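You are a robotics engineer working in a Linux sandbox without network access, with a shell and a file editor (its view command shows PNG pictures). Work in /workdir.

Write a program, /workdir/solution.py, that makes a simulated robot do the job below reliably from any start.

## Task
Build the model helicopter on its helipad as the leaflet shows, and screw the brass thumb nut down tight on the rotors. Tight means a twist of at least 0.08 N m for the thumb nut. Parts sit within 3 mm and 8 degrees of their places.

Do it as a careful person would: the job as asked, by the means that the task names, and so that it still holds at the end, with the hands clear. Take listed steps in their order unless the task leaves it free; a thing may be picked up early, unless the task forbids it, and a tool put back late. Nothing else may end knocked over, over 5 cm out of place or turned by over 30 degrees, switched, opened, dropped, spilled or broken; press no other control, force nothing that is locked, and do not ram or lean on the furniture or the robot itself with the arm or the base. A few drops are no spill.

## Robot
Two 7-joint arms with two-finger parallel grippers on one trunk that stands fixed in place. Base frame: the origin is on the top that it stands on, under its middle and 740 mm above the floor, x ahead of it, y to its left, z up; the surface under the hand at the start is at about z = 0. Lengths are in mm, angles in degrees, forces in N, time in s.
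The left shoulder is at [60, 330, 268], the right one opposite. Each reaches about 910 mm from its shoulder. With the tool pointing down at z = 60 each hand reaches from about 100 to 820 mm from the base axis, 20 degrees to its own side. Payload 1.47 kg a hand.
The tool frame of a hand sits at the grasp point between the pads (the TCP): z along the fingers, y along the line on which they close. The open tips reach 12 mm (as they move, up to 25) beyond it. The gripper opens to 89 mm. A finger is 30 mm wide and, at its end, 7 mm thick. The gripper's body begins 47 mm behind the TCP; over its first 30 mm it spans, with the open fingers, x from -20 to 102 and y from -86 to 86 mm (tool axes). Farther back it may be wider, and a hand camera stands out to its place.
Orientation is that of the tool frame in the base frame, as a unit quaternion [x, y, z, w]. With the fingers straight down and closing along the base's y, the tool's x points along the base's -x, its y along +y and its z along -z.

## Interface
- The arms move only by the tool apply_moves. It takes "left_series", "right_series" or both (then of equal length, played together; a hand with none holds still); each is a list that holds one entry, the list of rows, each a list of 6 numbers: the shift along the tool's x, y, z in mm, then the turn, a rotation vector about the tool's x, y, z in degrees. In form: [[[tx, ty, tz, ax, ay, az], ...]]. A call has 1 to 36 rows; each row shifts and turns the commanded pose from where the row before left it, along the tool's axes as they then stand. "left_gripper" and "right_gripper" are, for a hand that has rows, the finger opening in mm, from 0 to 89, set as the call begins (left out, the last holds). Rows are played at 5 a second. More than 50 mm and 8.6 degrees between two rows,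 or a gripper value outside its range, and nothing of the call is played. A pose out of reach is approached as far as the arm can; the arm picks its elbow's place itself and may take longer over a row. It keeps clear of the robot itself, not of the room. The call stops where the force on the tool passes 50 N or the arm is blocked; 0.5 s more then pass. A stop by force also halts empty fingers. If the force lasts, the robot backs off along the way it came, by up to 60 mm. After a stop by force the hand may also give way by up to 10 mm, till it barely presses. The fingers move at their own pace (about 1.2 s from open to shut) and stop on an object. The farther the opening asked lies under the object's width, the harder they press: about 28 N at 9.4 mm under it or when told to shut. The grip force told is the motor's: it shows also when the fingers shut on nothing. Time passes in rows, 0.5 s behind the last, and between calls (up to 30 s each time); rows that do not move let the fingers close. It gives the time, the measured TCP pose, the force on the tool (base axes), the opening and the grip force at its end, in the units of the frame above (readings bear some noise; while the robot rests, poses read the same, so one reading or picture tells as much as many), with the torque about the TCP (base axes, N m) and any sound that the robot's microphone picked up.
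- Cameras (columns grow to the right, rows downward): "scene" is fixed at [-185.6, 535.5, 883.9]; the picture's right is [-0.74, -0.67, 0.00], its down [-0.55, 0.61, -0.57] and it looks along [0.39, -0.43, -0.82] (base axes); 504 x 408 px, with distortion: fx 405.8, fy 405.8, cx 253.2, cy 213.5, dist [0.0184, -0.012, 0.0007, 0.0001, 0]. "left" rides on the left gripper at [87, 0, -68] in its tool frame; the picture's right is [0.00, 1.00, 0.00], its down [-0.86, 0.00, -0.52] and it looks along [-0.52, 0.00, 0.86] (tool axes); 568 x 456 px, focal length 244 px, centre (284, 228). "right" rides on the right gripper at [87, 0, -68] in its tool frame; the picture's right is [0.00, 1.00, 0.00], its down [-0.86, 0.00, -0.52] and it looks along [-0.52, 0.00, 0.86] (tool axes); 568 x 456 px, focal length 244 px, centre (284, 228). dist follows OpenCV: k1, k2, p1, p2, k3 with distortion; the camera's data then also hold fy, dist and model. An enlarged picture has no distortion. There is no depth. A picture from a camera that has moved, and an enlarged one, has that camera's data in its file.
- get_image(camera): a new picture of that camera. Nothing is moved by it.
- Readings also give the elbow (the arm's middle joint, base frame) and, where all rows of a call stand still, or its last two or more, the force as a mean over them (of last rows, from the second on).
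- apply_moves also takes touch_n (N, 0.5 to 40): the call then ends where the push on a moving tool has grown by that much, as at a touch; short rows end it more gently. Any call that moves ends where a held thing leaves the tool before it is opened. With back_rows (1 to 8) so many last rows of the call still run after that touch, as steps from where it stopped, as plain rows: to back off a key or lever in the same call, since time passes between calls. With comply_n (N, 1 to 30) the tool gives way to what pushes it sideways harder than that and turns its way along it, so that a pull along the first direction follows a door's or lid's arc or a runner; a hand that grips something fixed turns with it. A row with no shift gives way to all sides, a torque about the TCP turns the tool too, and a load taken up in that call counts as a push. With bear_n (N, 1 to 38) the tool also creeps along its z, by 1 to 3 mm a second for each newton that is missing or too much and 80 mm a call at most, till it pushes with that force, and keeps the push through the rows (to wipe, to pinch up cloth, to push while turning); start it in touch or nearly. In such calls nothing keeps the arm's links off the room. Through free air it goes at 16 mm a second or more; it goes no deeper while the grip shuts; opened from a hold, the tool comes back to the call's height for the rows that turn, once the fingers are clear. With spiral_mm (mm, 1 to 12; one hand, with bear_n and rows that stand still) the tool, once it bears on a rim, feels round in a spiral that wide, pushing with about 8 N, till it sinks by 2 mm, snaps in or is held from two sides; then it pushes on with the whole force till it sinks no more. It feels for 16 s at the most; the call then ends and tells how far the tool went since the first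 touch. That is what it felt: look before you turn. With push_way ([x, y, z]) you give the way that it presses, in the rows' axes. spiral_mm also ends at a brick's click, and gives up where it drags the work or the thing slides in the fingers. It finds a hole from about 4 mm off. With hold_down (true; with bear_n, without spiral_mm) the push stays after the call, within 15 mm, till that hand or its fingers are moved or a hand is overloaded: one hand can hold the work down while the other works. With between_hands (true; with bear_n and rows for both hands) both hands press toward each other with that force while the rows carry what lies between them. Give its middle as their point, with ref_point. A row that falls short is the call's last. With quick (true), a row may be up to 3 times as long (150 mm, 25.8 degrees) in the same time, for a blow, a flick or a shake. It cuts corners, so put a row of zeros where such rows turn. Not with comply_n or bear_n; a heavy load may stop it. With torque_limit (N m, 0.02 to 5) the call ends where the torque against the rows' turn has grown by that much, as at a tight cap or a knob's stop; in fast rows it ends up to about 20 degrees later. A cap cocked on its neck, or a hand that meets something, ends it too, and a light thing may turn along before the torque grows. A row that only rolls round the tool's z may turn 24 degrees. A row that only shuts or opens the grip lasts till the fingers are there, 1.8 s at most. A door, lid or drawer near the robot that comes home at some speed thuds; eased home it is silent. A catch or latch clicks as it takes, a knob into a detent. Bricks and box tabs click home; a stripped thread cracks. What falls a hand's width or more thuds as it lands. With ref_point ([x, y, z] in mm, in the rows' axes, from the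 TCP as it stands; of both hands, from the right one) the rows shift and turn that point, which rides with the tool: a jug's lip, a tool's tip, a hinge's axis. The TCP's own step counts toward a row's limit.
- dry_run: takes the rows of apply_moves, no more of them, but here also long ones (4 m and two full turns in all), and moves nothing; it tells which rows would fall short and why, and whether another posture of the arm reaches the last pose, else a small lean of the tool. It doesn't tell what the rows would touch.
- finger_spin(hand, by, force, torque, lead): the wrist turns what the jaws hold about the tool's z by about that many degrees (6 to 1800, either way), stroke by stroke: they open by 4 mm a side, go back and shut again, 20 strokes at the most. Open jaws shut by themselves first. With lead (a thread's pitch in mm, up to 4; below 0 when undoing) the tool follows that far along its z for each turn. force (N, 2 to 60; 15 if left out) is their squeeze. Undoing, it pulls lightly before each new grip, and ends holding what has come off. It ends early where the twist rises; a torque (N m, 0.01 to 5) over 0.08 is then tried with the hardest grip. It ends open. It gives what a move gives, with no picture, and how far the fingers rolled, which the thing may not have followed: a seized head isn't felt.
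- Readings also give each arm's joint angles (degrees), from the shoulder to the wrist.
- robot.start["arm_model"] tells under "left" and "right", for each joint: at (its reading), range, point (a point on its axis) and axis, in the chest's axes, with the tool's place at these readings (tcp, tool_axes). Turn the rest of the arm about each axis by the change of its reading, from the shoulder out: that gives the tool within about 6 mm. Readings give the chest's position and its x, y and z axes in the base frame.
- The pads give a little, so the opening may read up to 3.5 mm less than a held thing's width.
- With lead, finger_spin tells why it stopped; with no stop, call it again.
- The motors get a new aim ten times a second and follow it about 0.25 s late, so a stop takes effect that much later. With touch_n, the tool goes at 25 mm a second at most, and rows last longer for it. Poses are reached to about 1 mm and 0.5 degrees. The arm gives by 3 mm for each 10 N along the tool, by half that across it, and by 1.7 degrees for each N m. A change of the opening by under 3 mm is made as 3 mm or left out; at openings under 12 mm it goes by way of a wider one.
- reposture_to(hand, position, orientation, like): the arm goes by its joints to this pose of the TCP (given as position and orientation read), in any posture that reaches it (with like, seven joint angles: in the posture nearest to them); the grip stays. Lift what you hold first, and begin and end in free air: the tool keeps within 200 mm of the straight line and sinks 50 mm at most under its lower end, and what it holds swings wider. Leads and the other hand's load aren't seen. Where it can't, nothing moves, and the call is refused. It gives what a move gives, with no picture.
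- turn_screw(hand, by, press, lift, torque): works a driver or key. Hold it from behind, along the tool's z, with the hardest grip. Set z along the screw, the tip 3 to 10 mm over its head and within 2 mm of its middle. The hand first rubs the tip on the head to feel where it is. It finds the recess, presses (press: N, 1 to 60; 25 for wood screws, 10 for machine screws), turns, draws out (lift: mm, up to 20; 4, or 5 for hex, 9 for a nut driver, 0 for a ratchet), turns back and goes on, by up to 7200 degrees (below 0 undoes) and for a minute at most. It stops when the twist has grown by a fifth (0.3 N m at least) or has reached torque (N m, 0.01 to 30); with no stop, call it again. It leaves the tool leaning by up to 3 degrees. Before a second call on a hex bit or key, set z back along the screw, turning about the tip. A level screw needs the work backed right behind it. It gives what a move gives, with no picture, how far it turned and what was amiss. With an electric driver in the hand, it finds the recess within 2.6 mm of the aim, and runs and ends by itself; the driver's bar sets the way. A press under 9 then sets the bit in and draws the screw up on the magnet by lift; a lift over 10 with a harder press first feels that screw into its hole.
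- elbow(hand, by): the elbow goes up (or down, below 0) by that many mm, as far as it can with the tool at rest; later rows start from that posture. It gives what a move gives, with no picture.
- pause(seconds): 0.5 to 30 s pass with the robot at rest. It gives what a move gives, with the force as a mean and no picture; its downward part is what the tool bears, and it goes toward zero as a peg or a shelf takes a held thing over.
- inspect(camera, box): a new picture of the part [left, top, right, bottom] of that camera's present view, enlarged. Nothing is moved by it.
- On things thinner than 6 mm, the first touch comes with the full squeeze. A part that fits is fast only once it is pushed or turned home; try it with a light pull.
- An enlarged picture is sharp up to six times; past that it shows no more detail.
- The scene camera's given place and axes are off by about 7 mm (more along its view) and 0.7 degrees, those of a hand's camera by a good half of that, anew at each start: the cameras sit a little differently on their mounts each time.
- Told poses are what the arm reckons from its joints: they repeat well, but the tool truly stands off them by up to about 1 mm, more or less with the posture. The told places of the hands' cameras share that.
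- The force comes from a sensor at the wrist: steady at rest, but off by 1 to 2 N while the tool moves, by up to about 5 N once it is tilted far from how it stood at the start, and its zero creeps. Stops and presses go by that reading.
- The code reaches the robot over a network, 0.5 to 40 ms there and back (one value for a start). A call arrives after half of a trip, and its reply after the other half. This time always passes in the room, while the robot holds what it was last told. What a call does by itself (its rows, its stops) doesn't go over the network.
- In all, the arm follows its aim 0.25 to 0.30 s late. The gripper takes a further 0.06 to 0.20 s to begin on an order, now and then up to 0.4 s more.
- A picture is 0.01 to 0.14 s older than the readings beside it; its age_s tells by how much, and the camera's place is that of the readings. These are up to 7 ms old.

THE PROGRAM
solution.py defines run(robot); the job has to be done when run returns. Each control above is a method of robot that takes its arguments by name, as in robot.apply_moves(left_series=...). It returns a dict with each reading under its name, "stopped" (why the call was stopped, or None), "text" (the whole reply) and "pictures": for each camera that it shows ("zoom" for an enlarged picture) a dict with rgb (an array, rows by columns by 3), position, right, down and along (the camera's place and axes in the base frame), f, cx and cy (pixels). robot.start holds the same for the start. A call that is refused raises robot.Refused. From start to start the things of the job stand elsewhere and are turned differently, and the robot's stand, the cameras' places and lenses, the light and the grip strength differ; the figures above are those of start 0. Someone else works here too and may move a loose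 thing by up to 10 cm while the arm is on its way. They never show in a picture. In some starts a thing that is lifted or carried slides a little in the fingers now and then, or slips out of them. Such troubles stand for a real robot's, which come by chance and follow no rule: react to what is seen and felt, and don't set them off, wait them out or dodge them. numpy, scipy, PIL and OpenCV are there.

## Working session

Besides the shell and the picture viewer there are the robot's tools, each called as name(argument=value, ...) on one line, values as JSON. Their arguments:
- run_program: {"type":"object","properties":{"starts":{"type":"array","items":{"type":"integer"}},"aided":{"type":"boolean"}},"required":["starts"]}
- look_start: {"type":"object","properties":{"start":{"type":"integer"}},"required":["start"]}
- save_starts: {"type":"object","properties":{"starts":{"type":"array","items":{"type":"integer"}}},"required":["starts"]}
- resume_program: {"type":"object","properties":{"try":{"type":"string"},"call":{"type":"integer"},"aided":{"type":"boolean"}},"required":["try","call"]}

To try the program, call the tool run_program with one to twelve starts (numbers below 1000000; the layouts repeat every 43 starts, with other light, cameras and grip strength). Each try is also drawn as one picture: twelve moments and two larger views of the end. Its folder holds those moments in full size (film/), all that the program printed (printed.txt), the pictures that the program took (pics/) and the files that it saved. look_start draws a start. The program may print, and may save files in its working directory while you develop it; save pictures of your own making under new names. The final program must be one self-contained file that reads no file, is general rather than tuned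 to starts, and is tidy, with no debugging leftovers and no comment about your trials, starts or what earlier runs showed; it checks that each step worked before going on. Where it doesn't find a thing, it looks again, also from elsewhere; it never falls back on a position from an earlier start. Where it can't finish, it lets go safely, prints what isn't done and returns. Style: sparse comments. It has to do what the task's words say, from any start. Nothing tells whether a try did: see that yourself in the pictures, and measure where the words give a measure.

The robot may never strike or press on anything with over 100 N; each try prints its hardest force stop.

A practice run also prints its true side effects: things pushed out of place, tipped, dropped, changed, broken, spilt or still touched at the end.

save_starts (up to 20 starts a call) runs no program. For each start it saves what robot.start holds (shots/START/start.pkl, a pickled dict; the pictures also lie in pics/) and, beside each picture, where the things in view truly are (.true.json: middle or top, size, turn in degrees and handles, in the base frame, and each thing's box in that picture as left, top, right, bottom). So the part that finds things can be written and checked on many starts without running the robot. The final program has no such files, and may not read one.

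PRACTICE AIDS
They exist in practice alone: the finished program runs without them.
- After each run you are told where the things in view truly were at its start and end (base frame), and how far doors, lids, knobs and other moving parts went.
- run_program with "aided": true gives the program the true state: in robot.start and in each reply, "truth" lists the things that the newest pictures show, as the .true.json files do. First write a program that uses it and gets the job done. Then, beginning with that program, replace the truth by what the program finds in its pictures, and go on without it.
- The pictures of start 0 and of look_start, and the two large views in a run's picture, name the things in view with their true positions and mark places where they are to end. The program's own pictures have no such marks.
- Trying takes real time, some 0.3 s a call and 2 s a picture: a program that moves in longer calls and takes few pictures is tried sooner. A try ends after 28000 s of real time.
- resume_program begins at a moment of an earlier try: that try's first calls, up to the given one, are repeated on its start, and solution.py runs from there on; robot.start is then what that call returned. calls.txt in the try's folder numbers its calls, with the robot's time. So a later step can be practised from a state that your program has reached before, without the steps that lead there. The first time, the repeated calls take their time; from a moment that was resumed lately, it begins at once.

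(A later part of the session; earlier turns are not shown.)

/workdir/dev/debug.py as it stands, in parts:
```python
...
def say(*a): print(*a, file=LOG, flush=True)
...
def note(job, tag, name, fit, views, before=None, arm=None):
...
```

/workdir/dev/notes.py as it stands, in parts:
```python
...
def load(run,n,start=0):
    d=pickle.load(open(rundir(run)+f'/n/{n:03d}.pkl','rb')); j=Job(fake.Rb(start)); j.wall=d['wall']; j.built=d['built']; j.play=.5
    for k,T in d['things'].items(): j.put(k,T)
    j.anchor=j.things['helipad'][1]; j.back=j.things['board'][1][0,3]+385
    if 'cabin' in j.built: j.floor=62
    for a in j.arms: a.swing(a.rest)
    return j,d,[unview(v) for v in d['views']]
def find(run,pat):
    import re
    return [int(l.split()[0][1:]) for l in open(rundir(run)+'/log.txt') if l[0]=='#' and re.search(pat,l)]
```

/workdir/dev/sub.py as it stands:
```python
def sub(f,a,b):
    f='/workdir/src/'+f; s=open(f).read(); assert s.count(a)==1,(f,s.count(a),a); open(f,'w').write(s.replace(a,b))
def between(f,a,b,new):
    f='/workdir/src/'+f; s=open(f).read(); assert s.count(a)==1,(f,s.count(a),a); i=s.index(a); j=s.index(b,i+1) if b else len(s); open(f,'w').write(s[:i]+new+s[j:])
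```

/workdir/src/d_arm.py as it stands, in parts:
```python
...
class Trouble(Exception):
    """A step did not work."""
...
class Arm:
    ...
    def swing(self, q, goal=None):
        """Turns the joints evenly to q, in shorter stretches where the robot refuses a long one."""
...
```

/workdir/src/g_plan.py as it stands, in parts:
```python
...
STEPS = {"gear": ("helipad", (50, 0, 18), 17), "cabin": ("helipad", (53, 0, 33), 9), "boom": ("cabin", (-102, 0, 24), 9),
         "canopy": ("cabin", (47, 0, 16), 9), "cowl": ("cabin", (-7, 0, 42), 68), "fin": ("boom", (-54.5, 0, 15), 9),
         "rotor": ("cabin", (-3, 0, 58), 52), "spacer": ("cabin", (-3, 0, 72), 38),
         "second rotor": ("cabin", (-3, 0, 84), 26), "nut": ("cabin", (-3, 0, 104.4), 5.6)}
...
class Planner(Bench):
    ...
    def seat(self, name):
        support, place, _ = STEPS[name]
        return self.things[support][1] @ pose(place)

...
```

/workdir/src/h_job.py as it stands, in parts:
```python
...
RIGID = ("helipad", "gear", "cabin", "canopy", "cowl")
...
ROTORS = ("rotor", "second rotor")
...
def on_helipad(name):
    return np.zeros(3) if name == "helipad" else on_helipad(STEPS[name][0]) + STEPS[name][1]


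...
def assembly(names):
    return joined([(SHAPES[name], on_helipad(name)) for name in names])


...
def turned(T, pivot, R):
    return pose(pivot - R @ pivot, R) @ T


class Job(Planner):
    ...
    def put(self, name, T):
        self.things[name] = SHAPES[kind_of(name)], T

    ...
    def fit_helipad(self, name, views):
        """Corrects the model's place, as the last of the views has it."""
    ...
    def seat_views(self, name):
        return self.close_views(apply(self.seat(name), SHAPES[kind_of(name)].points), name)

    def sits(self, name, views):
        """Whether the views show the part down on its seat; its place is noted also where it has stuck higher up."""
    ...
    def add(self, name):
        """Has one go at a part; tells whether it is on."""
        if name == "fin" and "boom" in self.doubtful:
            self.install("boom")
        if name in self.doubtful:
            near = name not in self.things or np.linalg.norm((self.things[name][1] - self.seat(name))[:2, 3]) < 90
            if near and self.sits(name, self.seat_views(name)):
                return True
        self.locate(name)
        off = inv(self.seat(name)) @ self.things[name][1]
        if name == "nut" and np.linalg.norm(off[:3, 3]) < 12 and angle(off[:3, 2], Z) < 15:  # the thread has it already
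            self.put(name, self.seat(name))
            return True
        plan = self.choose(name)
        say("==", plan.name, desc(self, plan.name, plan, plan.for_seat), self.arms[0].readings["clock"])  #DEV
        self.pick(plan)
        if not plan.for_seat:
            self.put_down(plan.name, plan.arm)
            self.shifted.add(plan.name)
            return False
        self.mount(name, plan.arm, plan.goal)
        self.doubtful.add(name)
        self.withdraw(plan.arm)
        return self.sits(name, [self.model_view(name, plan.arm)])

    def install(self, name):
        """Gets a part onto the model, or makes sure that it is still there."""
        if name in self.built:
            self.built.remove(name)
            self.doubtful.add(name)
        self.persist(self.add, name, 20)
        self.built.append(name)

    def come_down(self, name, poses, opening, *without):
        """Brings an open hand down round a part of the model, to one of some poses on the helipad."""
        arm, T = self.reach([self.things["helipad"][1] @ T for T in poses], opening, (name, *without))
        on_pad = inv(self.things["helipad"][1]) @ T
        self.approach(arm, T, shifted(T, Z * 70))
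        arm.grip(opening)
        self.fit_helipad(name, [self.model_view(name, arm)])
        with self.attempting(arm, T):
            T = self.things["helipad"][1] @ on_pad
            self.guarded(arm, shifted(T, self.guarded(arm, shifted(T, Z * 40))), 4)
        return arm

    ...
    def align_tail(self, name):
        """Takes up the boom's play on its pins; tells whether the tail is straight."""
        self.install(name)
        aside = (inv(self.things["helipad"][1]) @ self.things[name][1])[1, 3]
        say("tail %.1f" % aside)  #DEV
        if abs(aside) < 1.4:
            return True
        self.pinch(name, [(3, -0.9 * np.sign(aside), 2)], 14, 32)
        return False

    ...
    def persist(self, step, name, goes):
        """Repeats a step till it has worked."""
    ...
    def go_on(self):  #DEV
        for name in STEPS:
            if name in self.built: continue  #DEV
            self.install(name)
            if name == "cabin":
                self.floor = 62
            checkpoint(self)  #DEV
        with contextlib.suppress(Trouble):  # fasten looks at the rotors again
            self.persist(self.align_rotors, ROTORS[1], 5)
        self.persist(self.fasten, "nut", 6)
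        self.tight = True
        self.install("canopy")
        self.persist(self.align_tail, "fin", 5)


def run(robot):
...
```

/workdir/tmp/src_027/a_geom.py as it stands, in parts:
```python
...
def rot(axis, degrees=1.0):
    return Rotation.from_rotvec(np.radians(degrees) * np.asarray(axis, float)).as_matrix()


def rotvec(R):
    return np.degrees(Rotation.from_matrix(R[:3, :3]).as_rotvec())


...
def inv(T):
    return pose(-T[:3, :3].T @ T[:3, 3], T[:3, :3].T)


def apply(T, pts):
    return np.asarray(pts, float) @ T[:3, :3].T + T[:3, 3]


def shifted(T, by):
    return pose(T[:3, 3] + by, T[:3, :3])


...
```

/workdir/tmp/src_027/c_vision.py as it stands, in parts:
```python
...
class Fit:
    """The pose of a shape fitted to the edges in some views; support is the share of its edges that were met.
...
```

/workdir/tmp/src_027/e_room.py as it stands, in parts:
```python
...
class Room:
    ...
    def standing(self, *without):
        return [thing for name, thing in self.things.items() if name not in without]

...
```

```bash
cd /workdir && cat src/f_find.py
```

```text
from e_room import *

# A colour is a stretch in (log red/green, log blue/green), its width, and a range of log brightness.
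COLOURS = {"green": ((-0.56, -0.12), (-0.3, -0.25), 0.08, 2.8, 6), "blue": ((-0.75, 0.45), (-0.3, 0.28), 0.12, 2, 6),
           "slate": ((-0.2, 0.04), (0.06, -0.06), 0.08, 3, 6), "grey": ((-0.2, 0.06), (0.05, -0.03), 0.08, 3.7, 5.4),
           "dark": ((-0.14, -0.03), (0.05, 0), 0.09, 1, 4.4), "white": ((-0.08, 0), (0.08, -0.1), 0.07, 4.6, 6),
           "steel": ((-0.3, 0.12), (0.04, -0.04), 0.09, 3.7, 6), "red": ((0.55, -0.1), (1.4, -0.25), 0.14, 2, 6),
           "orange": ((0.62, -0.6), (0.9, -1.15), 0.12, 3.2, 6), "wood": ((0.12, -0.2), (0.25, -0.5), 0.1, 3.6, 6),
           "yellow": ((0.12, -0.72), (0.25, -1.6), 0.12, 4, 6), "brass": ((-0.12, -0.62), (0.2, -1.6), 0.22, 2.6, 6)}

# Each thing's telling colour, the middle and the radius of that patch.
PATCHES = {"leaflet": ("white", (0, 0, 0), 200), "helipad": ("slate", (0, 0, 18), 110), "gear": ("dark", (0, 0, 10), 28),
           "cabin": ("grey", (0, 0, 28), 45), "boom": ("orange", (-27, 0, 12), 22), "canopy": ("blue", (-3, 0, 14), 16),
           "fin": ("red", (1, 0, 14), 14), "cowl": ("white", (0, 0, 12), 20), "rotor": ("yellow", (96, 0, 9), 8),
           "spacer": ("steel", (0, 0, 8), 7), "nut": ("brass", (0, 0, 9), 11)}
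ROUND = ("spacer", "nut")
# Turned over about a line at this height, these parts look the same or nearly so.
TURNOVER = {"cowl": 8, "spacer": 6, "rotor": 9.5, "nut": 8.5}


def likeness(rgb, colour):
    a, b, width, darkest, brightest = COLOURS[colour]
    log = np.log(rgb + np.float32(6))
    chroma, along = log[..., ::2] - log[..., 1:2] - np.float32(a), np.subtract(b, a, dtype=np.float32)
    off = chroma - np.clip(chroma @ along / (along @ along), 0, 1)[..., None] * along
    beyond = log.mean(-1) - np.clip(log.mean(-1), darkest, brightest)
    return np.exp(-0.5 * (off[..., 0] ** 2 + off[..., 1] ** 2) / width ** 2 - 12 * beyond ** 2)


def coloured(view, shape, T, others=()):
    """How well the colours in the view agree with a shape's, or None if it is out of sight."""
    pts, normals, colours = shape.skin
    facing = np.sum(unit(apply(inv(T), view.eye) - pts) * normals, 1)
    k = np.flatnonzero((facing > 0.1) & view.clear(apply(T, pts), [(shape, T), *others]))
    if len(k) < 8:
        return None
    rgb = sample(view.image, view.project(apply(T, pts[k]))[None])[0]
    return sum(likeness(rgb, c) @ (facing[k] * (colours[k] == c)) for c in set(colours[k])) / facing[k].sum()


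@functools.lru_cache(maxsize=None)
class Balance:
    """For directions of a part that may point up: which rest it falls into, and how surely."""

    def __init__(self, kind):
        shape = SHAPES[kind]
        centre = np.average([s.points.mean(0) for s in shape.solids], 0, [ConvexHull(s.points).volume for s in shape.solids])
        planes = ConvexHull(shape.points - centre).equations
        turn, z = np.arange(900) * np.pi * (3 - 5 ** 0.5), np.linspace(-0.999, 0.999, 900)
        ups = np.c_[np.sqrt(1 - z ** 2) * np.cos(turn), np.sqrt(1 - z ** 2) * np.sin(turn), z]
        rests = ups
        for _ in range(12):
            rests = -planes[np.argmax(rests @ planes[:, :3].T / planes[:, 3], 1), :3]
        self.stable = unit(np.unique(rests.round(3), axis=0))
        self.ups, rests = np.vstack([self.stable, ups]), np.vstack([self.stable, rests])
        self.fall, self.tilt = (np.degrees(np.arccos(np.clip(c, -1, 1))) for c in (np.sum(self.ups * rests, 1), rests[:, 2]))
        nearest_worse = np.where(self.tilt > self.tilt[:, None] + 20, self.ups @ self.ups.T, -1).max(1)
        self.margin, self.depth = np.degrees(np.arccos(nearest_worse)), -np.min(shape.points @ self.ups.T, 0)


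def attitudes(kind, toppled):
    """How a thing may lie, apart from turns about the vertical."""
    if not toppled:
        return [np.eye(3)]
    ways = (0,) if kind in ROUND else (0, 180) if kind == "rotor" else range(0, 360, 45)
    ups, found = [rot(rot(Z, way) @ X, tilt) @ Z for tilt in (25, 50) for way in ways], [Z]
    for up in [*Balance(kind).stable, *ups]:
        if all(angle(up, S[:3, :3] @ other) > 12 for other in found for S in likenesses(kind)):
            found.append(up)
    return [swing(up, Z) for up in found[1:]]


class Scan:
    """Coarse maps of the edges and colours in a view, over which the outline of one kind of thing is slid."""

    def __init__(self, view, kind):
        self.view, self.kind, self.shape = view, kind, SHAPES[kind]
        self.cell = float(np.clip(self.shape.radius / 25, 1.2, 4))
        size = np.round(view.size * min(1, view.mm_per_pixel(view.on_level(view.size / 2, 8)) / self.cell)).astype(int)
        self.zoom = size / view.size
        image = cv2.resize(view.image, size, interpolation=cv2.INTER_AREA)
        gx, gy = (cv2.Sobel(np.log(image + 20), cv2.CV_32F, *d, scale=1 / 8) for d in ((1, 0), (0, 1)))
        total = np.sum(gx ** 2 + gy ** 2, 2) + 1e-9
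        self.edge = np.clip(np.sqrt(total) / 0.2 - 0.15, 0, 1)
        self.colours = sorted(set(self.shape.skin[2]))
        maps = [self.edge * (np.sum((gx * np.cos(a) + gy * np.sin(a)) ** 2, 2) / total) ** 3
                for a in np.arange(8) * np.pi / 8]
        maps = [0.5 * (m + cv2.dilate(m, np.ones((3, 3)))) for m in maps] + [likeness(image, c) for c in self.colours]
        self.patch = likeness(image, PATCHES[kind][0])
        self.reach = int((7 + 0.45 * PATCHES[kind][2]) / self.cell)
        self.windows = np.lib.stride_tricks.sliding_window_view(
            np.pad(np.float32(maps), [(0, 0)] + [(2 * self.reach + 1,) * 2] * 2), (2 * self.reach + 1,) * 2, (1, 2))

    def cells(self, pts):
        return (self.view.project(pts) + 0.5) * self.zoom - 0.5

    def seeds(self, allowed, known, count):
        """Pixels where the thing's colour gathers, apart from the known things, with the strength of each."""
        pixels = (np.moveaxis(np.indices(self.edge.shape)[::-1], 0, -1) + 0.5) / self.zoom - 0.5
        free = allowed(self.view.on_level(pixels, 8)).astype(np.float32)
        for shape, T in self.view.blockers + list(known):
            for solid in shape.solids:
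                pts = apply(T, solid.points)
                if self.view.mm_per_pixel(pts).min() * self.view.f > 10:
                    outline = cv2.convexHull(np.round(self.cells(pts)).astype(np.int32))
                    cv2.fillConvexPoly(free, outline, 0.3 if solid.colour == "slate" else 0)
                    cv2.polylines(free, [outline], True, 0, 3)
        radius = PATCHES[self.kind][2] / self.cell
        patch, edge = (cv2.GaussianBlur(m * free, (0, 0), r * radius) for m, r in ((self.patch, 0.5), (self.edge, 0.7)))
        evidence = patch * np.minimum(edge, 1.5 / radius)
        for _ in range(count):
            y, x = np.unravel_index(evidence.argmax(), evidence.shape)
            if evidence[y, x] > 0.02 / radius:
                yield evidence[y, x], pixels[y, x]
            cv2.circle(evidence, (int(x), int(y)), int(max(1.3 * radius, 1.5 * self.reach)), 0, -1)

    def slide(self, T):
        """The best score of the outline at a pose when shifted a little across the picture, and that pose."""
        shape, eye = self.shape, apply(inv(T), self.view.eye)
        k, outline = shape.seen_edges(eye, 160)
        u = self.cells(apply(T, shape.at[k]))
        along = self.cells(apply(T, shape.at[k] + shape.tangent[k])) - u
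        channel = np.round(np.arctan2(-along[:, 0], along[:, 1]) * 8 / np.pi).astype(int) % 8
        weight = np.linalg.norm(along, axis=1) * np.where(outline | (shape.bright[k] != 0), 1, 0.4)
        pts, normals, colours = (column[::2] for column in shape.skin)
        facing = np.sum(unit(eye - pts) * normals, 1)
        front = facing > 0.1
        u = np.clip(np.round(np.vstack([u, self.cells(apply(T, pts[front]))])).astype(int) + self.reach + 1,
                    0, np.array(self.windows.shape[2:0:-1]) - 1)
        channel = np.r_[channel, 8 + np.searchsorted(self.colours, colours[front])]
        weight = np.r_[weight / weight.sum(), 0.4 * facing[front] / facing[front].sum()].astype(np.float32)
        score = np.tensordot(weight, self.windows[channel, u[:, 1], u[:, 0]], 1)
        shift = (np.array(np.unravel_index(score.argmax(), score.shape))[::-1] - self.reach) / self.zoom
        middle = apply(T, shape.middle)
        return score.max(), shifted(T, self.view.on_level(self.view.project(middle) + shift, middle[2]) - middle)

    def guesses(self, pixel, ground, toppled, count):
        """The likeliest poses of the thing, lying on a level with its patch near the pixel."""
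        shape, found = self.shape, []
        for R in attitudes(self.kind, toppled):
            turns = 1 if self.kind in ROUND and abs(R[2, 2]) > 0.99 else int(1.8 * shape.radius / self.cell) + 4
            lift, patch = ground - (shape.points @ R[2]).min(), R @ PATCHES[self.kind][1]
            for turn in (rot(Z, 360 * i / turns) for i in range(turns)):
                found.append(self.slide(pose(self.view.on_level(pixel, lift + patch[2]) - turn @ patch, turn @ R)))
        best = []
        for _, T in sorted(found, key=lambda pair: -pair[0]):
            if len(best) < count and all(differ(self.kind, T, other) > 25 for other in best):
                best.append(T)
        return best


def likenesses(kind):
    """The turns about a part's upright axis that leave it looking the same."""
    step = 15 if kind in ROUND else 180 if kind in ("gear", "rotor") else 360
    return [pose(R=rot(Z, yaw)) for yaw in range(0, 360, step)]


def differ(kind, A, B):
    """The angle between two attitudes of a part, as far as it shows."""
    if kind in ROUND:
        return angle(A[:3, 2], B[:3, 2])
    return min(np.linalg.norm(rotvec(inv(A) @ B @ S)) for S in likenesses(kind))


def judged(shape, fit, views, others=(), bonus=0):
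    """The fit with its merit: mostly the share of edges met, partly the colours."""
    tints = [t for t in (coloured(view, shape, fit.pose, others) for view in views) if t is not None]
    fit.tint = np.mean(tints) if tints else 0
    fit.merit = fit.support + 0.3 * fit.tint + bonus
    return fit


def ranked(fits):
    return sorted(fits, key=lambda fit: -fit.merit)


def locked(shape, guess, views, off, **options):
    """The best of several fits that start a little to each side, so that lines side by side aren't mixed up."""
    fits = [Fit(shape, shifted(guess, off * way), views, (1.6 * off, off, 2, 1.5), **options)
            for way in (0 * X, X + Y, X - Y, Y - X, -X - Y)]
    return max(fits, key=lambda fit: fit.support)


def kind_of(name):
    return name.split()[-1]


class Bench(Room):
    """Finds the things on the table and keeps track of them."""

    def __init__(self, robot):
        super().__init__(robot)
        self.panoramas, self.leads, self.merits, self.play = [], {}, {}, 3
        self.last = {}  #DEV

    def ground(self, pts, inset=0):
        """The height of the table, the board or the helipad under some points."""
        height = np.zeros(np.shape(pts)[:-1])
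        for name, count in ("board", 3), ("helipad", 1):
            if name in self.things:
                shape, T = self.things[name]
                local = apply(inv(T), pts)
                for solid in shape.solids[:count]:
                    low, high = solid.points.min(0), solid.points.max(0)
                    within = np.all(((local > low + inset) & (local < high - inset))[..., :2], -1)
                    height = np.where(within, pts[..., 2] + (high[2] - local[..., 2]) / T[2, 2], height)
        return height

    def clearance(self, shape, T, inset=0):
        pts = apply(T, shape.probes)
        return np.min(pts[:, 2] - self.ground(pts, inset))

    def on_table(self, pts):
        x, y = pts[..., 0], pts[..., 1]
        return (x > 0) & (x < self.back) & (y < self.wall - 4) & (y > self.things["board"][1][1, 3] - 590)

    def resting(self, kind, fit, views, known):
        """The fit made anew with the thing lying on the ground, and flat on it if the views allow that."""
        shape, T, loose = SHAPES[kind], fit.pose, 0.02 if len(views) == 1 or self.play > 1 else 1.0
        middle = apply(T, shape.middle)
        ray = middle - min(views, key=lambda view: -view.clear(apply(T, shape.probes)).sum()).eye
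        up = T[:3, :3] @ (Z if T[2, 2] > 0.85 else max(Balance(kind).stable, key=lambda up: up @ T[2, :3]))
        flat = pose(middle - swing(up, Z) @ middle, swing(up, Z)) @ T
        options = [(T, (3, 3, 0.3 + loose, 5, 5, 5), 0)] + [(flat, (3, 3, 0.05, 0.05, 0.05, 5), 0.05)] * int(up[2] > 0.85)
        fits = []
        for guess, spread, bonus in options:
            guess = shifted(guess, -ray / ray[2] * np.clip(self.clearance(shape, guess, 2), -14, 14))
            refit = Fit(shape, guess, views, (3, 2, 1.5, 1.2), spread, others=known, play=self.play + 0.3)
            astray = np.clip(abs(self.clearance(shape, refit.pose, 2)) - 1 - self.play, 0, 3.5)
            fits.append(judged(shape, refit, views, known, bonus - 0.04 * astray))
        sunk = max(0, -self.clearance(shape, T, 2) - 1 - self.play)
        return ranked(fits + [judged(shape, fit, views, known, -0.15 - 0.05 * sunk)])[0]

    def spot(self, name, views, allowed, toppled, seeds=3, guesses=()):
        """Fits of a thing at the likely places in some views, the best first."""
        kind, shape, things = kind_of(name), SHAPES[kind_of(name)], self.standing(name, "board")
        known, guesses = things + self.plinths + [TRUNK], list(guesses)
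        scans = [Scan(view, kind) for view in views]
        places = [(*seed, scan) for scan in scans for seed in scan.seeds(allowed, known, seeds)]
        for strength, pixel, scan in places:
            if strength > 0.1 * max(place[0] for place in places):
                ground = 8 if kind == "helipad" else float(self.ground(scan.view.on_level(pixel, 12)))
                guesses += scan.guesses(pixel, ground, False, 2)
                guesses += scan.guesses(pixel, ground, True, 6) if toppled else []

        def fitted(poses, reaches):
            return [judged(shape, Fit(shape, T, views, reaches, (10, 10, 4, 8, 8, 10), others=known, play=self.play),
                           views, known) for T in poses]

        fits = ranked(fitted(guesses, (8, 5, 3, 2, 1.5, 1.2)))[:6]
        if kind == "helipad":
            return fits
        if kind in ("rotor", "boom"):
            fits = ranked(fits + fitted([fit.pose @ pose(X * by) for fit in fits[:2] for by in (-9, 9)], (5, 3, 2, 1.2)))[:6]
        if kind in TURNOVER:
            fits += fitted([fit.pose @ pose((0, 0, 2 * TURNOVER[kind]), rot(X, 180)) for fit in fits[:3]], (3, 2, 1.2))
            fits = [fit for fit in fits if kind in ("rotor", "nut") or fit.pose[2, 2] > -0.2]
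        fits = [self.resting(kind, fit, views, known) for fit in fits]
        for fit in fits:
            shown = max(view.clear(apply(fit.pose, shape.skin[0]), known).mean() for view in views)
            fit.merit -= max(0, 0.5 - shown) + 0.3 * (gap(shape, fit.pose, things, 0) < -5 - self.play)
        return ranked(fits)

    def find_parts(self, names, seeds=3):
        """Finds loose parts in the panoramas: first those that plainly stand upright, then the rest."""
        for name in names:
            self.things.pop(name, None)
        for toppled, needed in (False, 0.88), (True, 0.6):
            for name in sorted(names, key=lambda name: -SHAPES[kind_of(name)].radius):
                if name not in self.things:
                    fits = self.spot(name, self.panoramas, self.on_table, toppled, seeds + toppled)
                    self.leads[name] = [fit.pose for fit in fits if fit.merit > 0.55]
                    self.last[name] = fits  #DEV
                    if fits and fits[0].merit > needed:
                        self.things[name], self.merits[name] = (SHAPES[kind_of(name)], fits[0].pose), fits[0].merit

    def measure(self, name, views, guess):
        """Fits of a part near a guess in close views, the best first."""
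        shape = SHAPES[kind_of(name)]
        middle = apply(guess, shape.middle)

        def near(pts):
            return np.linalg.norm((pts - middle)[..., :2], axis=-1) < shape.radius + 25

        fits = self.spot(name, views, near, False, 1, [guess])
        if fits and fits[0].merit > 0.95 and fits[0].pose[2, 2] > 0.9999:
            return fits
        return self.spot(name, views, near, True, 2, [guess])

    def find_room(self):
        """Finds the board, the walls and the leaflet in the panoramas."""
        seen = {}
        for view, colour in itertools.product(self.panoramas, ("green", "blue")):
            mask = cv2.morphologyEx(np.uint8(likeness(view.image[::4, ::4], colour) > 0.1), cv2.MORPH_OPEN, np.ones((5, 5)))
            _, labels, stats, _ = cv2.connectedComponentsWithStats(mask)
            for label in np.flatnonzero(stats[1:, cv2.CC_STAT_AREA] > 900) + 1:
                pts = view.on_level(np.argwhere(labels == label)[:, ::-1] * 4, 8 if colour == "green" else 0)
                if colour == "blue" and np.median(pts[:, 1]) > 450 or colour == "green" and pts[:, 1].max() > -400:
                    seen.setdefault(colour, []).append(pts)
        if "green" not in seen:
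            raise Trouble("the board isn't in sight")
        middle, size, yaw = cv2.minAreaRect(np.float32(np.vstack(seen["green"])[:, :2]))
        guess = pose((*middle, 0), rot(Z, (yaw + 45) % 90 - 45))
        flat = (20, 20, 0.01, 0.01, 0.01, 5)
        board = locked(SHAPES["board"], guess, self.panoramas, 6, spread=flat, play=self.play).pose
        self.things["board"], self.back = (SHAPES["board"], board), board[0, 3] + 380
        self.wall = np.percentile(np.vstack(seen["blue"])[:, 1], 0.3) - 5 if "blue" in seen else board[1, 3] + 580
        fits = [Fit(SHAPES["leaflet"], board @ pose((175, y, 0), rot(Z, yaw)), self.panoramas, (25, 15, 8, 4, 2), flat,
                    play=self.play) for y in range(-75, 76, 25) for yaw in (-5, 0, 5)]
        self.things["leaflet"] = SHAPES["leaflet"], max(fits, key=lambda fit: fit.support).pose
        return max(f.support for f in fits)  #DEV

    def calibrate(self, arm, views):
        """Works out how the arm's camera truly sits from views of the helipad."""
        shape, T = self.things["helipad"]
        singles = [locked(shape, Fit(shape, T, [view], (14, 9, 6), (10, 10, 3, 2, 2, 2)).pose, [view], 2.5,
                          spread=(10, 10, 6, 2, 2, 2)) for view in views]
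        matches = [fit.edges[0] for fit in singles if fit.support > 0.5]
        views = [edges.view for edges in matches]
        if len(views) < 3:
            raise Trouble(f"the {arm.side} camera shows too little of the helipad")
        first = Fit(shape, T, views, (30, 10, 4, 2), calibrate=True, matches=matches)
        final = Fit(shape, first.pose, views, (1.5, 1.2, 1), calibrate=True)
        arm.mount = arm.mount @ first.mount @ final.mount
        self.things["helipad"] = shape, final.pose
        return final  #DEV
```

```bash
cd /workdir && cat src/e_room.py
```

```text
from d_arm import *


# The room kept, on the way through the air, in the order of Room.spare.
MARGINS = (12, 10, 10, 8, 12, 18)


def ball_gap(a, b):
    return (np.linalg.norm(a[:, None, :3] - b[:, :3], axis=2) - a[:, None, 3] - b[:, 3]).min()


def sighting(point, distance, yaw, lean, aside=0):
    """A tool pose from which the camera has the point in the field that the hand leaves free."""
    R = rot(Z, yaw) @ rot(Y, lean) @ DOWN
    return pose(point - R @ (rot(X, aside) @ rot(Y, -15) @ Z * distance + CAMERA[:3, 3]), R)


class Room:
    """What stands where, and how the arms get about without meeting it."""

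    def __init__(self, robot):
        readings = dict(robot.start)
        self.arms = [Arm(robot, side, readings) for side in ("left", "right")]
        self.things, self.plinths = {}, [(PLINTH, pose(arm.base * (1, 1, 0))) for arm in self.arms]
        self.wall = max(510, np.max(self.arms[0].balls(self.arms[0].joints) @ (0, 1, 0, 1)) + 10)
        self.back, self.floor = 640, 122
        self.chance = np.random.default_rng(0)

    def other(self, arm):
        return self.arms[arm is self.arms[0]]

    def standing(self, *without):
        return [thing for name, thing in self.things.items() if name not in without]

    def obstacles(self, *without):
        return [TABLE, TRUNK] + self.plinths + self.standing(*without)

    def arm_gaps(self, arm, q, idle):
        """The room to spare between the arm and the idle arm, itself, the walls and the things."""
        own, other = arm.balls(q), self.other(arm).balls(idle)
        things = min(np.min(shape.distance(apply(inv(T), own[9:21, :3])) - own[9:21, 3])
                     for shape, T in [TABLE, TRUNK] + self.standing())
        return np.array([min(ball_gap(own[9:], other[3:]), ball_gap(own[9:21], other[:3])),
                         min(ball_gap(own[15:], own[3:9]), ball_gap(own[15:21], own[:3])),
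                         ball_gap(own[11:15], own[23:]), np.min((self.back, self.wall) - own[3:, :2] - own[3:, 3:]),
                         things])

    def posture(self, arm, T, near=None):
        """A clear posture for a tool pose, or None; with near, one that follows on from those joint angles."""
        options = arm.postures(T) if near is None else (arm.solve(T, near, held) for held in (2, None))
        idle = self.other(arm).rest
        return next((q for q in options if q is not None and self.arm_gaps(arm, q, idle).min() > 15), None)

    def hand_gap(self, T, opening, load, enough=30):
        """The room to spare round a hand and its load on their way through the air."""
        bodies = [(hand_shape(round(opening)), T)] + ([(load[0], T @ load[1])] if load else [])
        return min(min(gap(shape, P, self.obstacles(), enough), apply(P, shape.points)[:, 2].min() - self.floor + 18)
                   for shape, P in bodies)

    def spare(self, arm, q):
        return np.r_[self.arm_gaps(arm, q, self.other(arm).joints), self.hand_gap(arm.forward(q)[0], arm.width, arm.load)]

    def stops(self, arm, start, q):
        """Postures that a way might lead through: the two ends, these raised, and others round its middle."""
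        middle = np.r_[(start[0] + q[0]) / 2, -25, 0, 105, (start[4] + q[4]) / 2, 100, (start[6] + q[6]) / 2]
        raised = [arm.solve(shifted(arm.forward(end)[0], Z * by), end) for end in (start, q) for by in (70, 160)]
        yield [start, q, arm.rest, middle] + [stop for stop in raised if stop is not None]
        for wider in (0.5, 1, 1.5):
            stops = start + self.chance.uniform(0, 1, (60, 1)) * (q - start)
            stops += wider * self.chance.normal(0, (30, 20, 30, 20, 30, 25, 0), stops.shape)
            stops = np.clip(stops, arm.range[:, 0] + 12, arm.range[:, 1] - 12)
            yield [stop for stop in stops if 30 < stop[3] < 165 and np.all(arm.forward(stop)[1][3:, ::2] > (0, 250))]

    def route(self, arm, q):
        """The stops on the shortest clear way to a posture."""
        def clear(joints):
            needed = [spare + 0.2 * np.abs(joints - end).max() for end, spare in ends]
            return np.all(self.spare(arm, joints) >= np.min([MARGINS, *needed], 0))

        @functools.lru_cache(maxsize=None)
        def passable(i, j):
            shares = np.linspace(0, 1, int(np.abs(stops[j] - stops[i]).max() / 6) + 3)[1:-1]
            return all(clear(stops[i] + (stops[j] - stops[i]) * share) for share in self.chance.permutation(shares))

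        ends, stops = [(end, self.spare(arm, end) - 4) for end in (arm.joints, q)], []
        for more in self.stops(arm, arm.joints, q):
            stops += filter(clear, more)
            lengths = np.abs(np.array(stops)[:, None] - stops).max(2) + 50
            for _ in range(400):
                after, way = dijkstra(lengths, indices=1, return_predecessors=True)[1], [0]
                while after[way[-1]] >= 0:
                    way.append(after[way[-1]])
                if way[-1] != 1:
                    break
                blocked = next((leg for leg in zip(way, way[1:]) if not passable(*sorted(leg))), None)
                if blocked is None:
                    return [stops[i] for i in way[1:-1]]
                lengths[blocked] = lengths[blocked[::-1]] = 0
        raise NoWay(f"no clear way for the {arm.side} arm")

    def travel(self, arm, q, goal=None):
        for stop in self.route(arm, q):
            arm.swing(stop)
        arm.swing(q, goal)

    def retire(self, arm):
        if np.abs(arm.joints - arm.rest)[[1, 3]].max() > 8:
            self.travel(arm, arm.rest)

    def go(self, arm, T, q):
        self.retire(self.other(arm))
        self.travel(arm, q, T)

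    def in_sight(self, arm, q, pts, without):
        """The share of the points that no arm or thing hides from the camera."""
        eye = apply(arm.forward(q)[0], CAMERA[:3, 3])
        balls = np.vstack([arm.balls(q)[:18], self.other(arm).balls(self.other(arm).rest)])
        t = np.clip((balls[:, :3] - eye) @ (pts - eye).T / np.sum((pts - eye) ** 2, 1), 0, 1)
        hidden = (np.linalg.norm(eye + t[..., None] * (pts - eye) - balls[:, None, :3], axis=2) < balls[:, 3:]).any(0)
        for shape, T in self.standing("board", *without):
            hidden |= shape.hides(apply(inv(T), pts), apply(inv(T), eye))
        return 1 - hidden.mean()

    def observe(self, pts, name=None, earlier=(), arms=None, leans=(15, 0, -12, 35), yaws=range(0, 360, 45)):
        """A view of some points, taken from a direction well apart from those of the earlier views."""
        middle = (pts.min(0) + pts.max(0)) / 2
        distance = np.clip(2 * np.linalg.norm(pts - middle, axis=1).max(), 225, 330)
        options = []
        for arm, yaw, lean, aside in itertools.product(arms or self.arms, yaws, leans, (0, -22, 22)):
            T = sighting(middle, distance, yaw, lean, aside)
            apart = min([angle(apply(T, CAMERA[:3, 3]) - middle, view.eye - middle) for view in earlier] + [38])
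            way = np.linalg.norm(T[:3, 3] - arm.tool[:3, 3]) + np.linalg.norm(rotvec(arm.tool.T @ T))
            options.append((way + 25 * (38 - apart) + 2 * abs(aside) + 2 * abs(lean - 8), len(options), arm, T))
        found = []
        for cost, index, arm, T in sorted(options):
            if found and cost > min(found)[0] or len(found) > 15:
                break
            q = self.posture(arm, T) if self.hand_gap(T, arm.width, arm.load) > 20 else None
            if q is not None:
                cost += 300 * (q[5] < 0) + 1500 * (1 - self.in_sight(arm, q, pts[::len(pts) // 40 + 1], [name]))
                found.append((cost + 0.5 * np.abs(q - arm.joints).max(), index, arm, T, q))
        for _, _, arm, T, q in sorted(found):
            try:
                self.go(arm, T, q)
                return arm.look(pts, 25)
            except Trouble:
                continue
        raise Trouble("no place to look from")
```

```bash
cd /workdir && cat > tmp/e2.py <<'EOF'
import sys; sys.path.insert(0,'dev')
from sub import *
between('h_job.py','''        """Corrects the model's place, as the last of the views has it."""''','        note(self, "pad"',
'''        """Corrects the model's place, as the last of the views has it."""
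        def bettered(guesses, spread):
            other = max((Fit(shape, guess, views[-1:], (5, 3, 2, 1.5, 1, 0.8), spread, **options) for guess in guesses),
                        key=lambda other: other.support)
            if other.support <= sum(fit.supports[-1:]) + max(0.03, 12 / (other.seen + 1)):
                return fit
            say("rocked" if spread[3] > 1 else "pushed", "%.2f" % (other.support - sum(fit.supports[-1:])), apply(other.pose, pivot) - apply(fit.pose, pivot), rotvec(other.pose @ inv(fit.pose)).round(1))  #DEV
            self.anchor = other.pose
            del views[:-1]
            return other

        rigid = tuple(part for part in self.built if part in RIGID)
        shape, T, pivot = assembly(rigid), self.things["helipad"][1], on_helipad(name) * (1, 1, 0)
        level = turned(T, apply(T, pivot), swing(T[:3, 2], self.anchor[:3, 2]))
        level = shifted(level, Z * (apply(self.anchor, pivot) - apply(T, pivot))[2])
        options = dict(others=self.standing("board", *rigid), pivot=pivot)
        sliding, ways = (5, 5, 0.6, 0.25, 0.25, 3), (0 * X, X, -X, Y, -Y)
        fit = Fit(shape, level, views, (2.5, 1.5, 1, 0.8), sliding, **options)
        # It may have been pushed, or have rocked on the board's edge.
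        fit = bettered([shifted(level, 5 * way) for way in ways], sliding)
        fit = bettered([turned(fit.pose, apply(fit.pose, pivot), rot(way, 2)) for way in ways], (5, 5, 3, 3, 3, 3))
''')
EOF
python tmp/e2.py && cat > tmp/q2.py <<'EOF'
import sys; sys.path.insert(0,'/workdir/dev')
from notes import *
for run in sys.argv[1:]:
  print(run)
  for n in find(run,' pad '):
    j,d,v=load(run,n)
    name=next((k for k in STEPS if k not in j.built),'nut')
    if 'fin' in j.built and 'nut' in j.built and n>find(run,'nut 1')[0]+2: name='fin'
    out=[]; h_job.say=lambda *a: out.append(' '.join(map(str,a)))
    try: j.fit_helipad(name,v)
    except Trouble as t: out.append(str(t))
    if out: print(n,name,out)
EOF
timeout 550 python tmp/q2.py 039_start30 039_start28 039_start22
```

```text
039_start30
31 boom ['pushed 0.19 [ 0.62  3.35 -0.05] [-0.   0.1  0. ]']
62 fin ['pushed 0.14 [-0.67 -3.41 -0.04] [ 0. -0. -0.]']
115 nut ['pushed 0.34 [-1.79  0.71 -0.16] [ 0.  -0.  -0.9]']
116 nut ['pushed 0.32 [ 2.52 -0.26  0.23] [0.  0.2 1. ]']
124 fin ['pushed 0.30 [-0.59 -3.09  0.02] [-0.  0. -0.]']
126 boom ['pushed 0.37 [-1.25  1.72 -0.88] [-0.1  0.  -1.9]', 'rocked 0.08 [ 0.4  -1.2   0.65] [-1.5 -3.6  0. ]']
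128 fin ['pushed 0.16 [-0.55 -2.79  0.04] [-0.1  0.   0.1]']
039_start28
039_start22
105 nut ['rocked 0.17 [ 0.75  0.08 -0.61] [-0.3 -2.7 -0.1]']
```

```bash
cd /workdir && cat > tmp/e3.py <<'EOF'
import sys; sys.path.insert(0,'dev')
from sub import *
between('h_job.py','    def install(self, name):','    def come_down(',
'''    def install(self, name):
        self.persist(self.add, name, 20)
        self.built.append(name)

    def confirm(self, name):
        """Makes sure that a part is still on, and puts it back unless the rotors are in the way."""
        if not self.sits(name, self.seat_views(name)):
            if name != "fin" and ROTORS[0] in self.built:
                self.put(name, self.seat(name))
                raise Trouble(f"the {name} isn't seen on its seat")
            self.built.remove(name)
            self.doubtful.add(name)
            self.install(name)
        self.doubtful.discard(name)
        return True

''')
sub('h_job.py','self.install("boom")','self.confirm("boom")')
sub('h_job.py','''        self.install(name)
        aside =''','''        self.confirm(name)
        aside =''')
sub('h_job.py','''            if name == "cabin":
                self.floor = 62
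''','''            if name == "cabin":
                self.floor = 62
            if name == "fin":
                self.persist(self.confirm, "canopy", 3)
''')
sub('h_job.py','''        self.install("canopy")
        self.persist(self.align_tail, "fin", 5)
''','''        self.persist(self.align_tail, "fin", 5)
        self.persist(self.confirm, "canopy", 3)
''')
sub('h_job.py','''            self.confirm("boom")
''','''            self.confirm("boom")
''')
EOF
python tmp/e3.py && ./mk.sh && python -c "import solution" && cat mk.sh
```

```text
#!/bin/sh
cd /workdir
if [ "$1" = final ]; then python build.py src/[a-h]_*.py --final; else python build.py src/[a-g]_*.py dev/debug.py src/h_job.py; fi
python -m py_compile solution.py && rm -rf __pycache__
```

run_program(starts=[31,32,33,34,35,36], aided=true)

```text
start 31: the program ran to its end; ended at 885 s after 586 calls; force stops 0; side effects: none; picture: runs/040_start31/film.png
truly, at the start (base frame, mm): helipad middle [207.0, 95.0, 37.0], turned -113.0 degrees; landing gear middle [206.0, 406.0, 16.0], turned 77.0 degrees; cabin middle [302.0, 495.0, 63.0], turned 84.0 degrees; canopy middle [360.0, -279.0, 17.0], turned -87.0 degrees; tail boom middle [418.0, 442.0, 22.0], turned 65.0 degrees; tail fin middle [208.0, -174.0, 25.0], turned 93.0 degrees; engine cowl middle [315.0, -197.0, 16.0], turned -177.0 degrees; rotor middle [386.0, 140.0, 15.0], turned -86.0 degrees; rotor middle [351.0, -80.0, 15.0], turned -170.0 degrees; rotor spacer middle [289.0, 399.0, 14.0], turned 36.0 degrees; thumb nut middle [480.0, -172.0, 15.0], turned -61.0 degrees; helicopter leaflet middle [610.0, 100.0, 133.0], turned -92.0 degrees; helicopter project board middle [322.0, 116.0, 6.0], turned -86.0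 degrees
truly, at the end (base frame, mm): helipad middle [207.0, 95.0, 37.0], turned -113.0 degrees; landing gear middle [188.0, 49.0, 33.0], turned 67.0 degrees; cabin middle [187.0, 46.0, 96.0], turned -112.0 degrees; canopy middle [169.0, 3.0, 69.0], turned -112.0 degrees; tail boom middle [227.0, 139.0, 77.0], turned -114.0 degrees; tail fin middle [249.0, 189.0, 97.0], turned -114.0 degrees; engine cowl middle [190.0, 53.0, 91.0], turned -112.0 degrees; rotor middle [188.0, 48.0, 106.0], turned -111.0 degrees; rotor middle [188.0, 48.0, 132.0], turned 68.0 degrees; thumb nut middle [188.0, 49.0, 146.0], turned 174.0 degrees
the gear isn't where it was; trying again
the cowl isn't where it was; trying again
the cowl isn't where it was; trying again
The helicopter is built and its nut is tight.

start 32: the program ran to its end; ended at 766 s after 501 calls; force stops 0; side effects: none; picture: runs/040_start32/film.png
truly, at the start (base frame, mm): helipad middle [279.0, -67.0, 37.0], turned 76.0 degrees; landing gear middle [213.0, 255.0, 16.0], turned -88.0 degrees; cabin middle [321.0, 324.0, 63.0], turned 90.0 degrees; canopy middle [299.0, -444.0, 16.0], turned -13.0 degrees; tail boom middle [468.0, 230.0, 20.0], turned -24.0 degrees; tail fin middle [253.0, -391.0, 25.0], turned -122.0 degrees; engine cowl middle [353.0, -244.0, 16.0], turned 177.0 degrees; rotor middle [390.0, -27.0, 15.0], turned -91.0 degrees; rotor middle [364.0, -391.0, 15.0], turned 78.0 degrees; rotor spacer middle [393.0, 118.0, 14.0], turned -109.0 degrees; thumb nut middle [443.0, -252.0, 15.0], turned 91.0 degrees; helicopter leaflet middle [605.0, -65.0, 133.0], turned -93.0 degrees; helicopter project board middle [325.0, -46.0, 6.0], turned -91.0 degrees
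truly, at the end (base frame, mm): helipad middle [279.0, -67.0, 37.0], turned 76.0 degrees; landing gear middle [291.0, -19.0, 34.0], turned 76.0 degrees; cabin middle [292.0, -16.0, 96.0], turned 77.0 degrees; canopy middle [302.0, 29.0, 70.0], turned 77.0 degrees; tail boom middle [267.0, -115.0, 77.0], turned 75.0 degrees; tail fin middle [252.0, -167.0, 97.0], turned 75.0 degrees; engine cowl middle [290.0, -23.0, 91.0], turned 76.0 degrees; rotor middle [291.0, -19.0, 106.0], turned -104.0 degrees; rotor middle [291.0, -19.0, 132.0], turned -103.0 degrees; thumb nut middle [291.0, -19.0, 146.0], turned -176.0 degrees
the cowl isn't where it was; trying again
The helicopter is built and its nut is tight.

start 33: the program ran to its end; ended at 935 s after 646 calls; force stops 0; side effects: none; picture: runs/040_start33/film.png
truly, at the start (base frame, mm): helipad middle [196.0, 41.0, 35.0], turned -41.0 degrees; landing gear middle [208.0, 306.0, 16.0], turned 31.0 degrees; cabin middle [302.0, 365.0, 63.0], turned -89.0 degrees; canopy middle [299.0, -325.0, 19.0], turned 141.0 degrees; tail boom middle [445.0, 402.0, 20.0], turned -78.0 degrees; tail fin middle [264.0, -141.0, 25.0], turned -52.0 degrees; engine cowl middle [337.0, -176.0, 16.0], turned 76.0 degrees; rotor middle [414.0, 12.0, 15.0], turned -122.0 degrees; rotor middle [409.0, -241.0, 15.0], turned 95.0 degrees; rotor spacer middle [221.0, 422.0, 14.0], turned 176.0 degrees; thumb nut middle [458.0, -190.0, 15.0], turned -159.0 degrees; helicopter leaflet middle [606.0, 37.0, 133.0], turned -93.0 degrees; helicopter project board middle [329.0, 64.0, 6.0], turned -89.0 degrees
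truly, at the end (base frame, mm): helipad middle [195.0, 41.0, 35.0], turned -41.0 degrees; landing gear middle [233.0, 8.0, 33.0], turned 139.0 degrees; cabin middle [233.0, 6.0, 96.0], turned -40.0 degrees; canopy middle [270.0, -24.0, 70.0], turned -39.0 degrees; tail boom middle [156.0, 72.0, 74.0], turned -41.0 degrees; tail fin middle [114.0, 107.0, 92.0], turned -40.0 degrees; engine cowl middle [228.0, 10.0, 90.0], turned -40.0 degrees; rotor middle [230.0, 8.0, 131.0], turned -38.0 degrees; rotor middle [231.0, 8.0, 105.0], turned 140.0 degrees; thumb nut middle [229.0, 8.0, 145.0], turned -174.0 degrees
the right arm was stopped: stopped (right hand): the held thing left the tool; the commanded pose is now the m; trying again
the cabin didn't come up with the hand; trying again
the left arm was stopped: stopped (left hand): the held thing left the tool; the commanded pose is now the mea; trying again
the canopy isn't where it was; trying again
the nut didn't come up with the hand; trying again
The helicopter is built and its nut is tight.

start 34: the program ran to its end; ended at 900 s after 568 calls; force stops 0; side effects: none; picture: runs/040_start34/film.png
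truly, at the start (base frame, mm): helipad middle [177.0, -87.0, 37.0], turned 67.0 degrees; landing gear middle [180.0, 237.0, 16.0], turned 36.0 degrees; cabin middle [281.0, 292.0, 63.0], turned -97.0 degrees; canopy middle [229.0, -437.0, 21.0], turned 168.0 degrees; tail boom middle [387.0, 281.0, 21.0], turned -75.0 degrees; tail fin middle [158.0, -488.0, 6.0], turned -23.0 degrees; engine cowl middle [288.0, -332.0, 16.0], turned 42.0 degrees; rotor middle [405.0, -111.0, 15.0], turned -83.0 degrees; rotor middle [348.0, -325.0, 15.0], turned -91.0 degrees; rotor spacer middle [191.0, 141.0, 14.0], turned -2.0 degrees; thumb nut middle [392.0, -278.0, 15.0], turned -54.0 degrees; helicopter leaflet middle [561.0, -117.0, 133.0], turned -90.0 degrees; helicopter project board middle [289.0, -83.0, 6.0], turned -91.0 degrees
truly, at the end (base frame, mm): helipad middle [177.0, -87.0, 37.0], turned 66.0 degrees; landing gear middle [197.0, -41.0, 34.0], turned -113.0 degrees; cabin middle [198.0, -38.0, 96.0], turned 67.0 degrees; canopy middle [216.0, 5.0, 70.0], turned 67.0 degrees; tail boom middle [158.0, -132.0, 77.0], turned 66.0 degrees; tail fin middle [136.0, -182.0, 97.0], turned 66.0 degrees; engine cowl middle [195.0, -45.0, 91.0], turned 68.0 degrees; rotor middle [196.0, -41.0, 106.0], turned 68.0 degrees; rotor middle [197.0, -42.0, 132.0], turned 69.0 degrees; thumb nut middle [197.0, -41.0, 146.0], turned 10.0 degrees
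The helicopter is built and its nut is tight.

start 35: the program ran to its end; ended at 788 s after 531 calls; force stops 0; side effects: none; picture: runs/040_start35/film.png
truly, at the start (base frame, mm): helipad middle [248.0, -73.0, 37.0], turned -86.0 degrees; landing gear middle [212.0, 130.0, 16.0], turned -86.0 degrees; cabin middle [302.0, 301.0, 63.0], turned -161.0 degrees; canopy middle [277.0, -444.0, 21.0], turned -60.0 degrees; tail boom middle [394.0, 219.0, 20.0], turned 10.0 degrees; engine cowl middle [344.0, -196.0, 16.0], turned 98.0 degrees; rotor middle [403.0, -29.0, 15.0], turned -118.0 degrees; rotor middle [411.0, -363.0, 15.0], turned -101.0 degrees; rotor spacer middle [208.0, 222.0, 14.0], turned 119.0 degrees; thumb nut middle [307.0, -392.0, 15.0], turned -175.0 degrees; helicopter project board middle [316.0, -68.0, 6.0], turned -86.0 degrees; helicopter leaflet middle [600.0, -76.0, 133.0], turned -91.0 degrees
truly, at the end (base frame, mm): helipad middle [248.0, -73.0, 37.0], turned -86.0 degrees; landing gear middle [252.0, -123.0, 34.0], turned 94.0 degrees; cabin middle [252.0, -126.0, 96.0], turned -85.0 degrees; canopy middle [256.0, -173.0, 70.0], turned -85.0 degrees; tail boom middle [244.0, -24.0, 77.0], turned -87.0 degrees; tail fin middle [241.0, 30.0, 97.0], turned -86.0 degrees; engine cowl middle [252.0, -119.0, 91.0], turned -85.0 degrees; rotor middle [251.0, -123.0, 106.0], turned -85.0 degrees; rotor middle [251.0, -123.0, 132.0], turned -85.0 degrees; thumb nut middle [252.0, -123.0, 146.0], turned 144.0 degrees
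The helicopter is built and its nut is tight.

start 36: the program ran to its end; ended at 756 s after 497 calls; force stops 0; side effects: none; picture: runs/040_start36/film.png
truly, at the start (base frame, mm): helipad middle [202.0, -24.0, 37.0], turned 100.0 degrees; landing gear middle [156.0, 204.0, 16.0], turned -176.0 degrees; cabin middle [304.0, 201.0, 63.0], turned -37.0 degrees; canopy middle [218.0, -321.0, 21.0], turned 179.0 degrees; tail boom middle [381.0, 358.0, 20.0], turned 34.0 degrees; tail fin middle [242.0, -374.0, 25.0], turned -5.0 degrees; engine cowl middle [407.0, -8.0, 16.0], turned -26.0 degrees; rotor middle [350.0, 25.0, 15.0], turned -90.0 degrees; rotor middle [400.0, -301.0, 15.0], turned 76.0 degrees; rotor spacer middle [159.0, 283.0, 14.0], turned -36.0 degrees; thumb nut middle [314.0, -127.0, 15.0], turned -134.0 degrees; helicopter leaflet middle [555.0, 5.0, 133.0], turned -90.0 degrees; helicopter project board middle [285.0, 5.0, 6.0], turned -90.0 degrees
truly, at the end (base frame, mm): helipad middle [202.0, -24.0, 37.0], turned 100.0 degrees; landing gear middle [193.0, 25.0, 34.0], turned -80.0 degrees; cabin middle [192.0, 28.0, 96.0], turned 101.0 degrees; canopy middle [183.0, 74.0, 70.0], turned 102.0 degrees; tail boom middle [211.0, -72.0, 77.0], turned 100.0 degrees; tail fin middle [221.0, -126.0, 97.0], turned 100.0 degrees; engine cowl middle [194.0, 21.0, 91.0], turned 102.0 degrees; rotor middle [193.0, 25.0, 106.0], turned 102.0 degrees; rotor middle [193.0, 25.0, 132.0], turned 103.0 degrees; thumb nut middle [193.0, 25.0, 146.0], turned -35.0 degrees
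The helicopter is built and its nut is tight.
```

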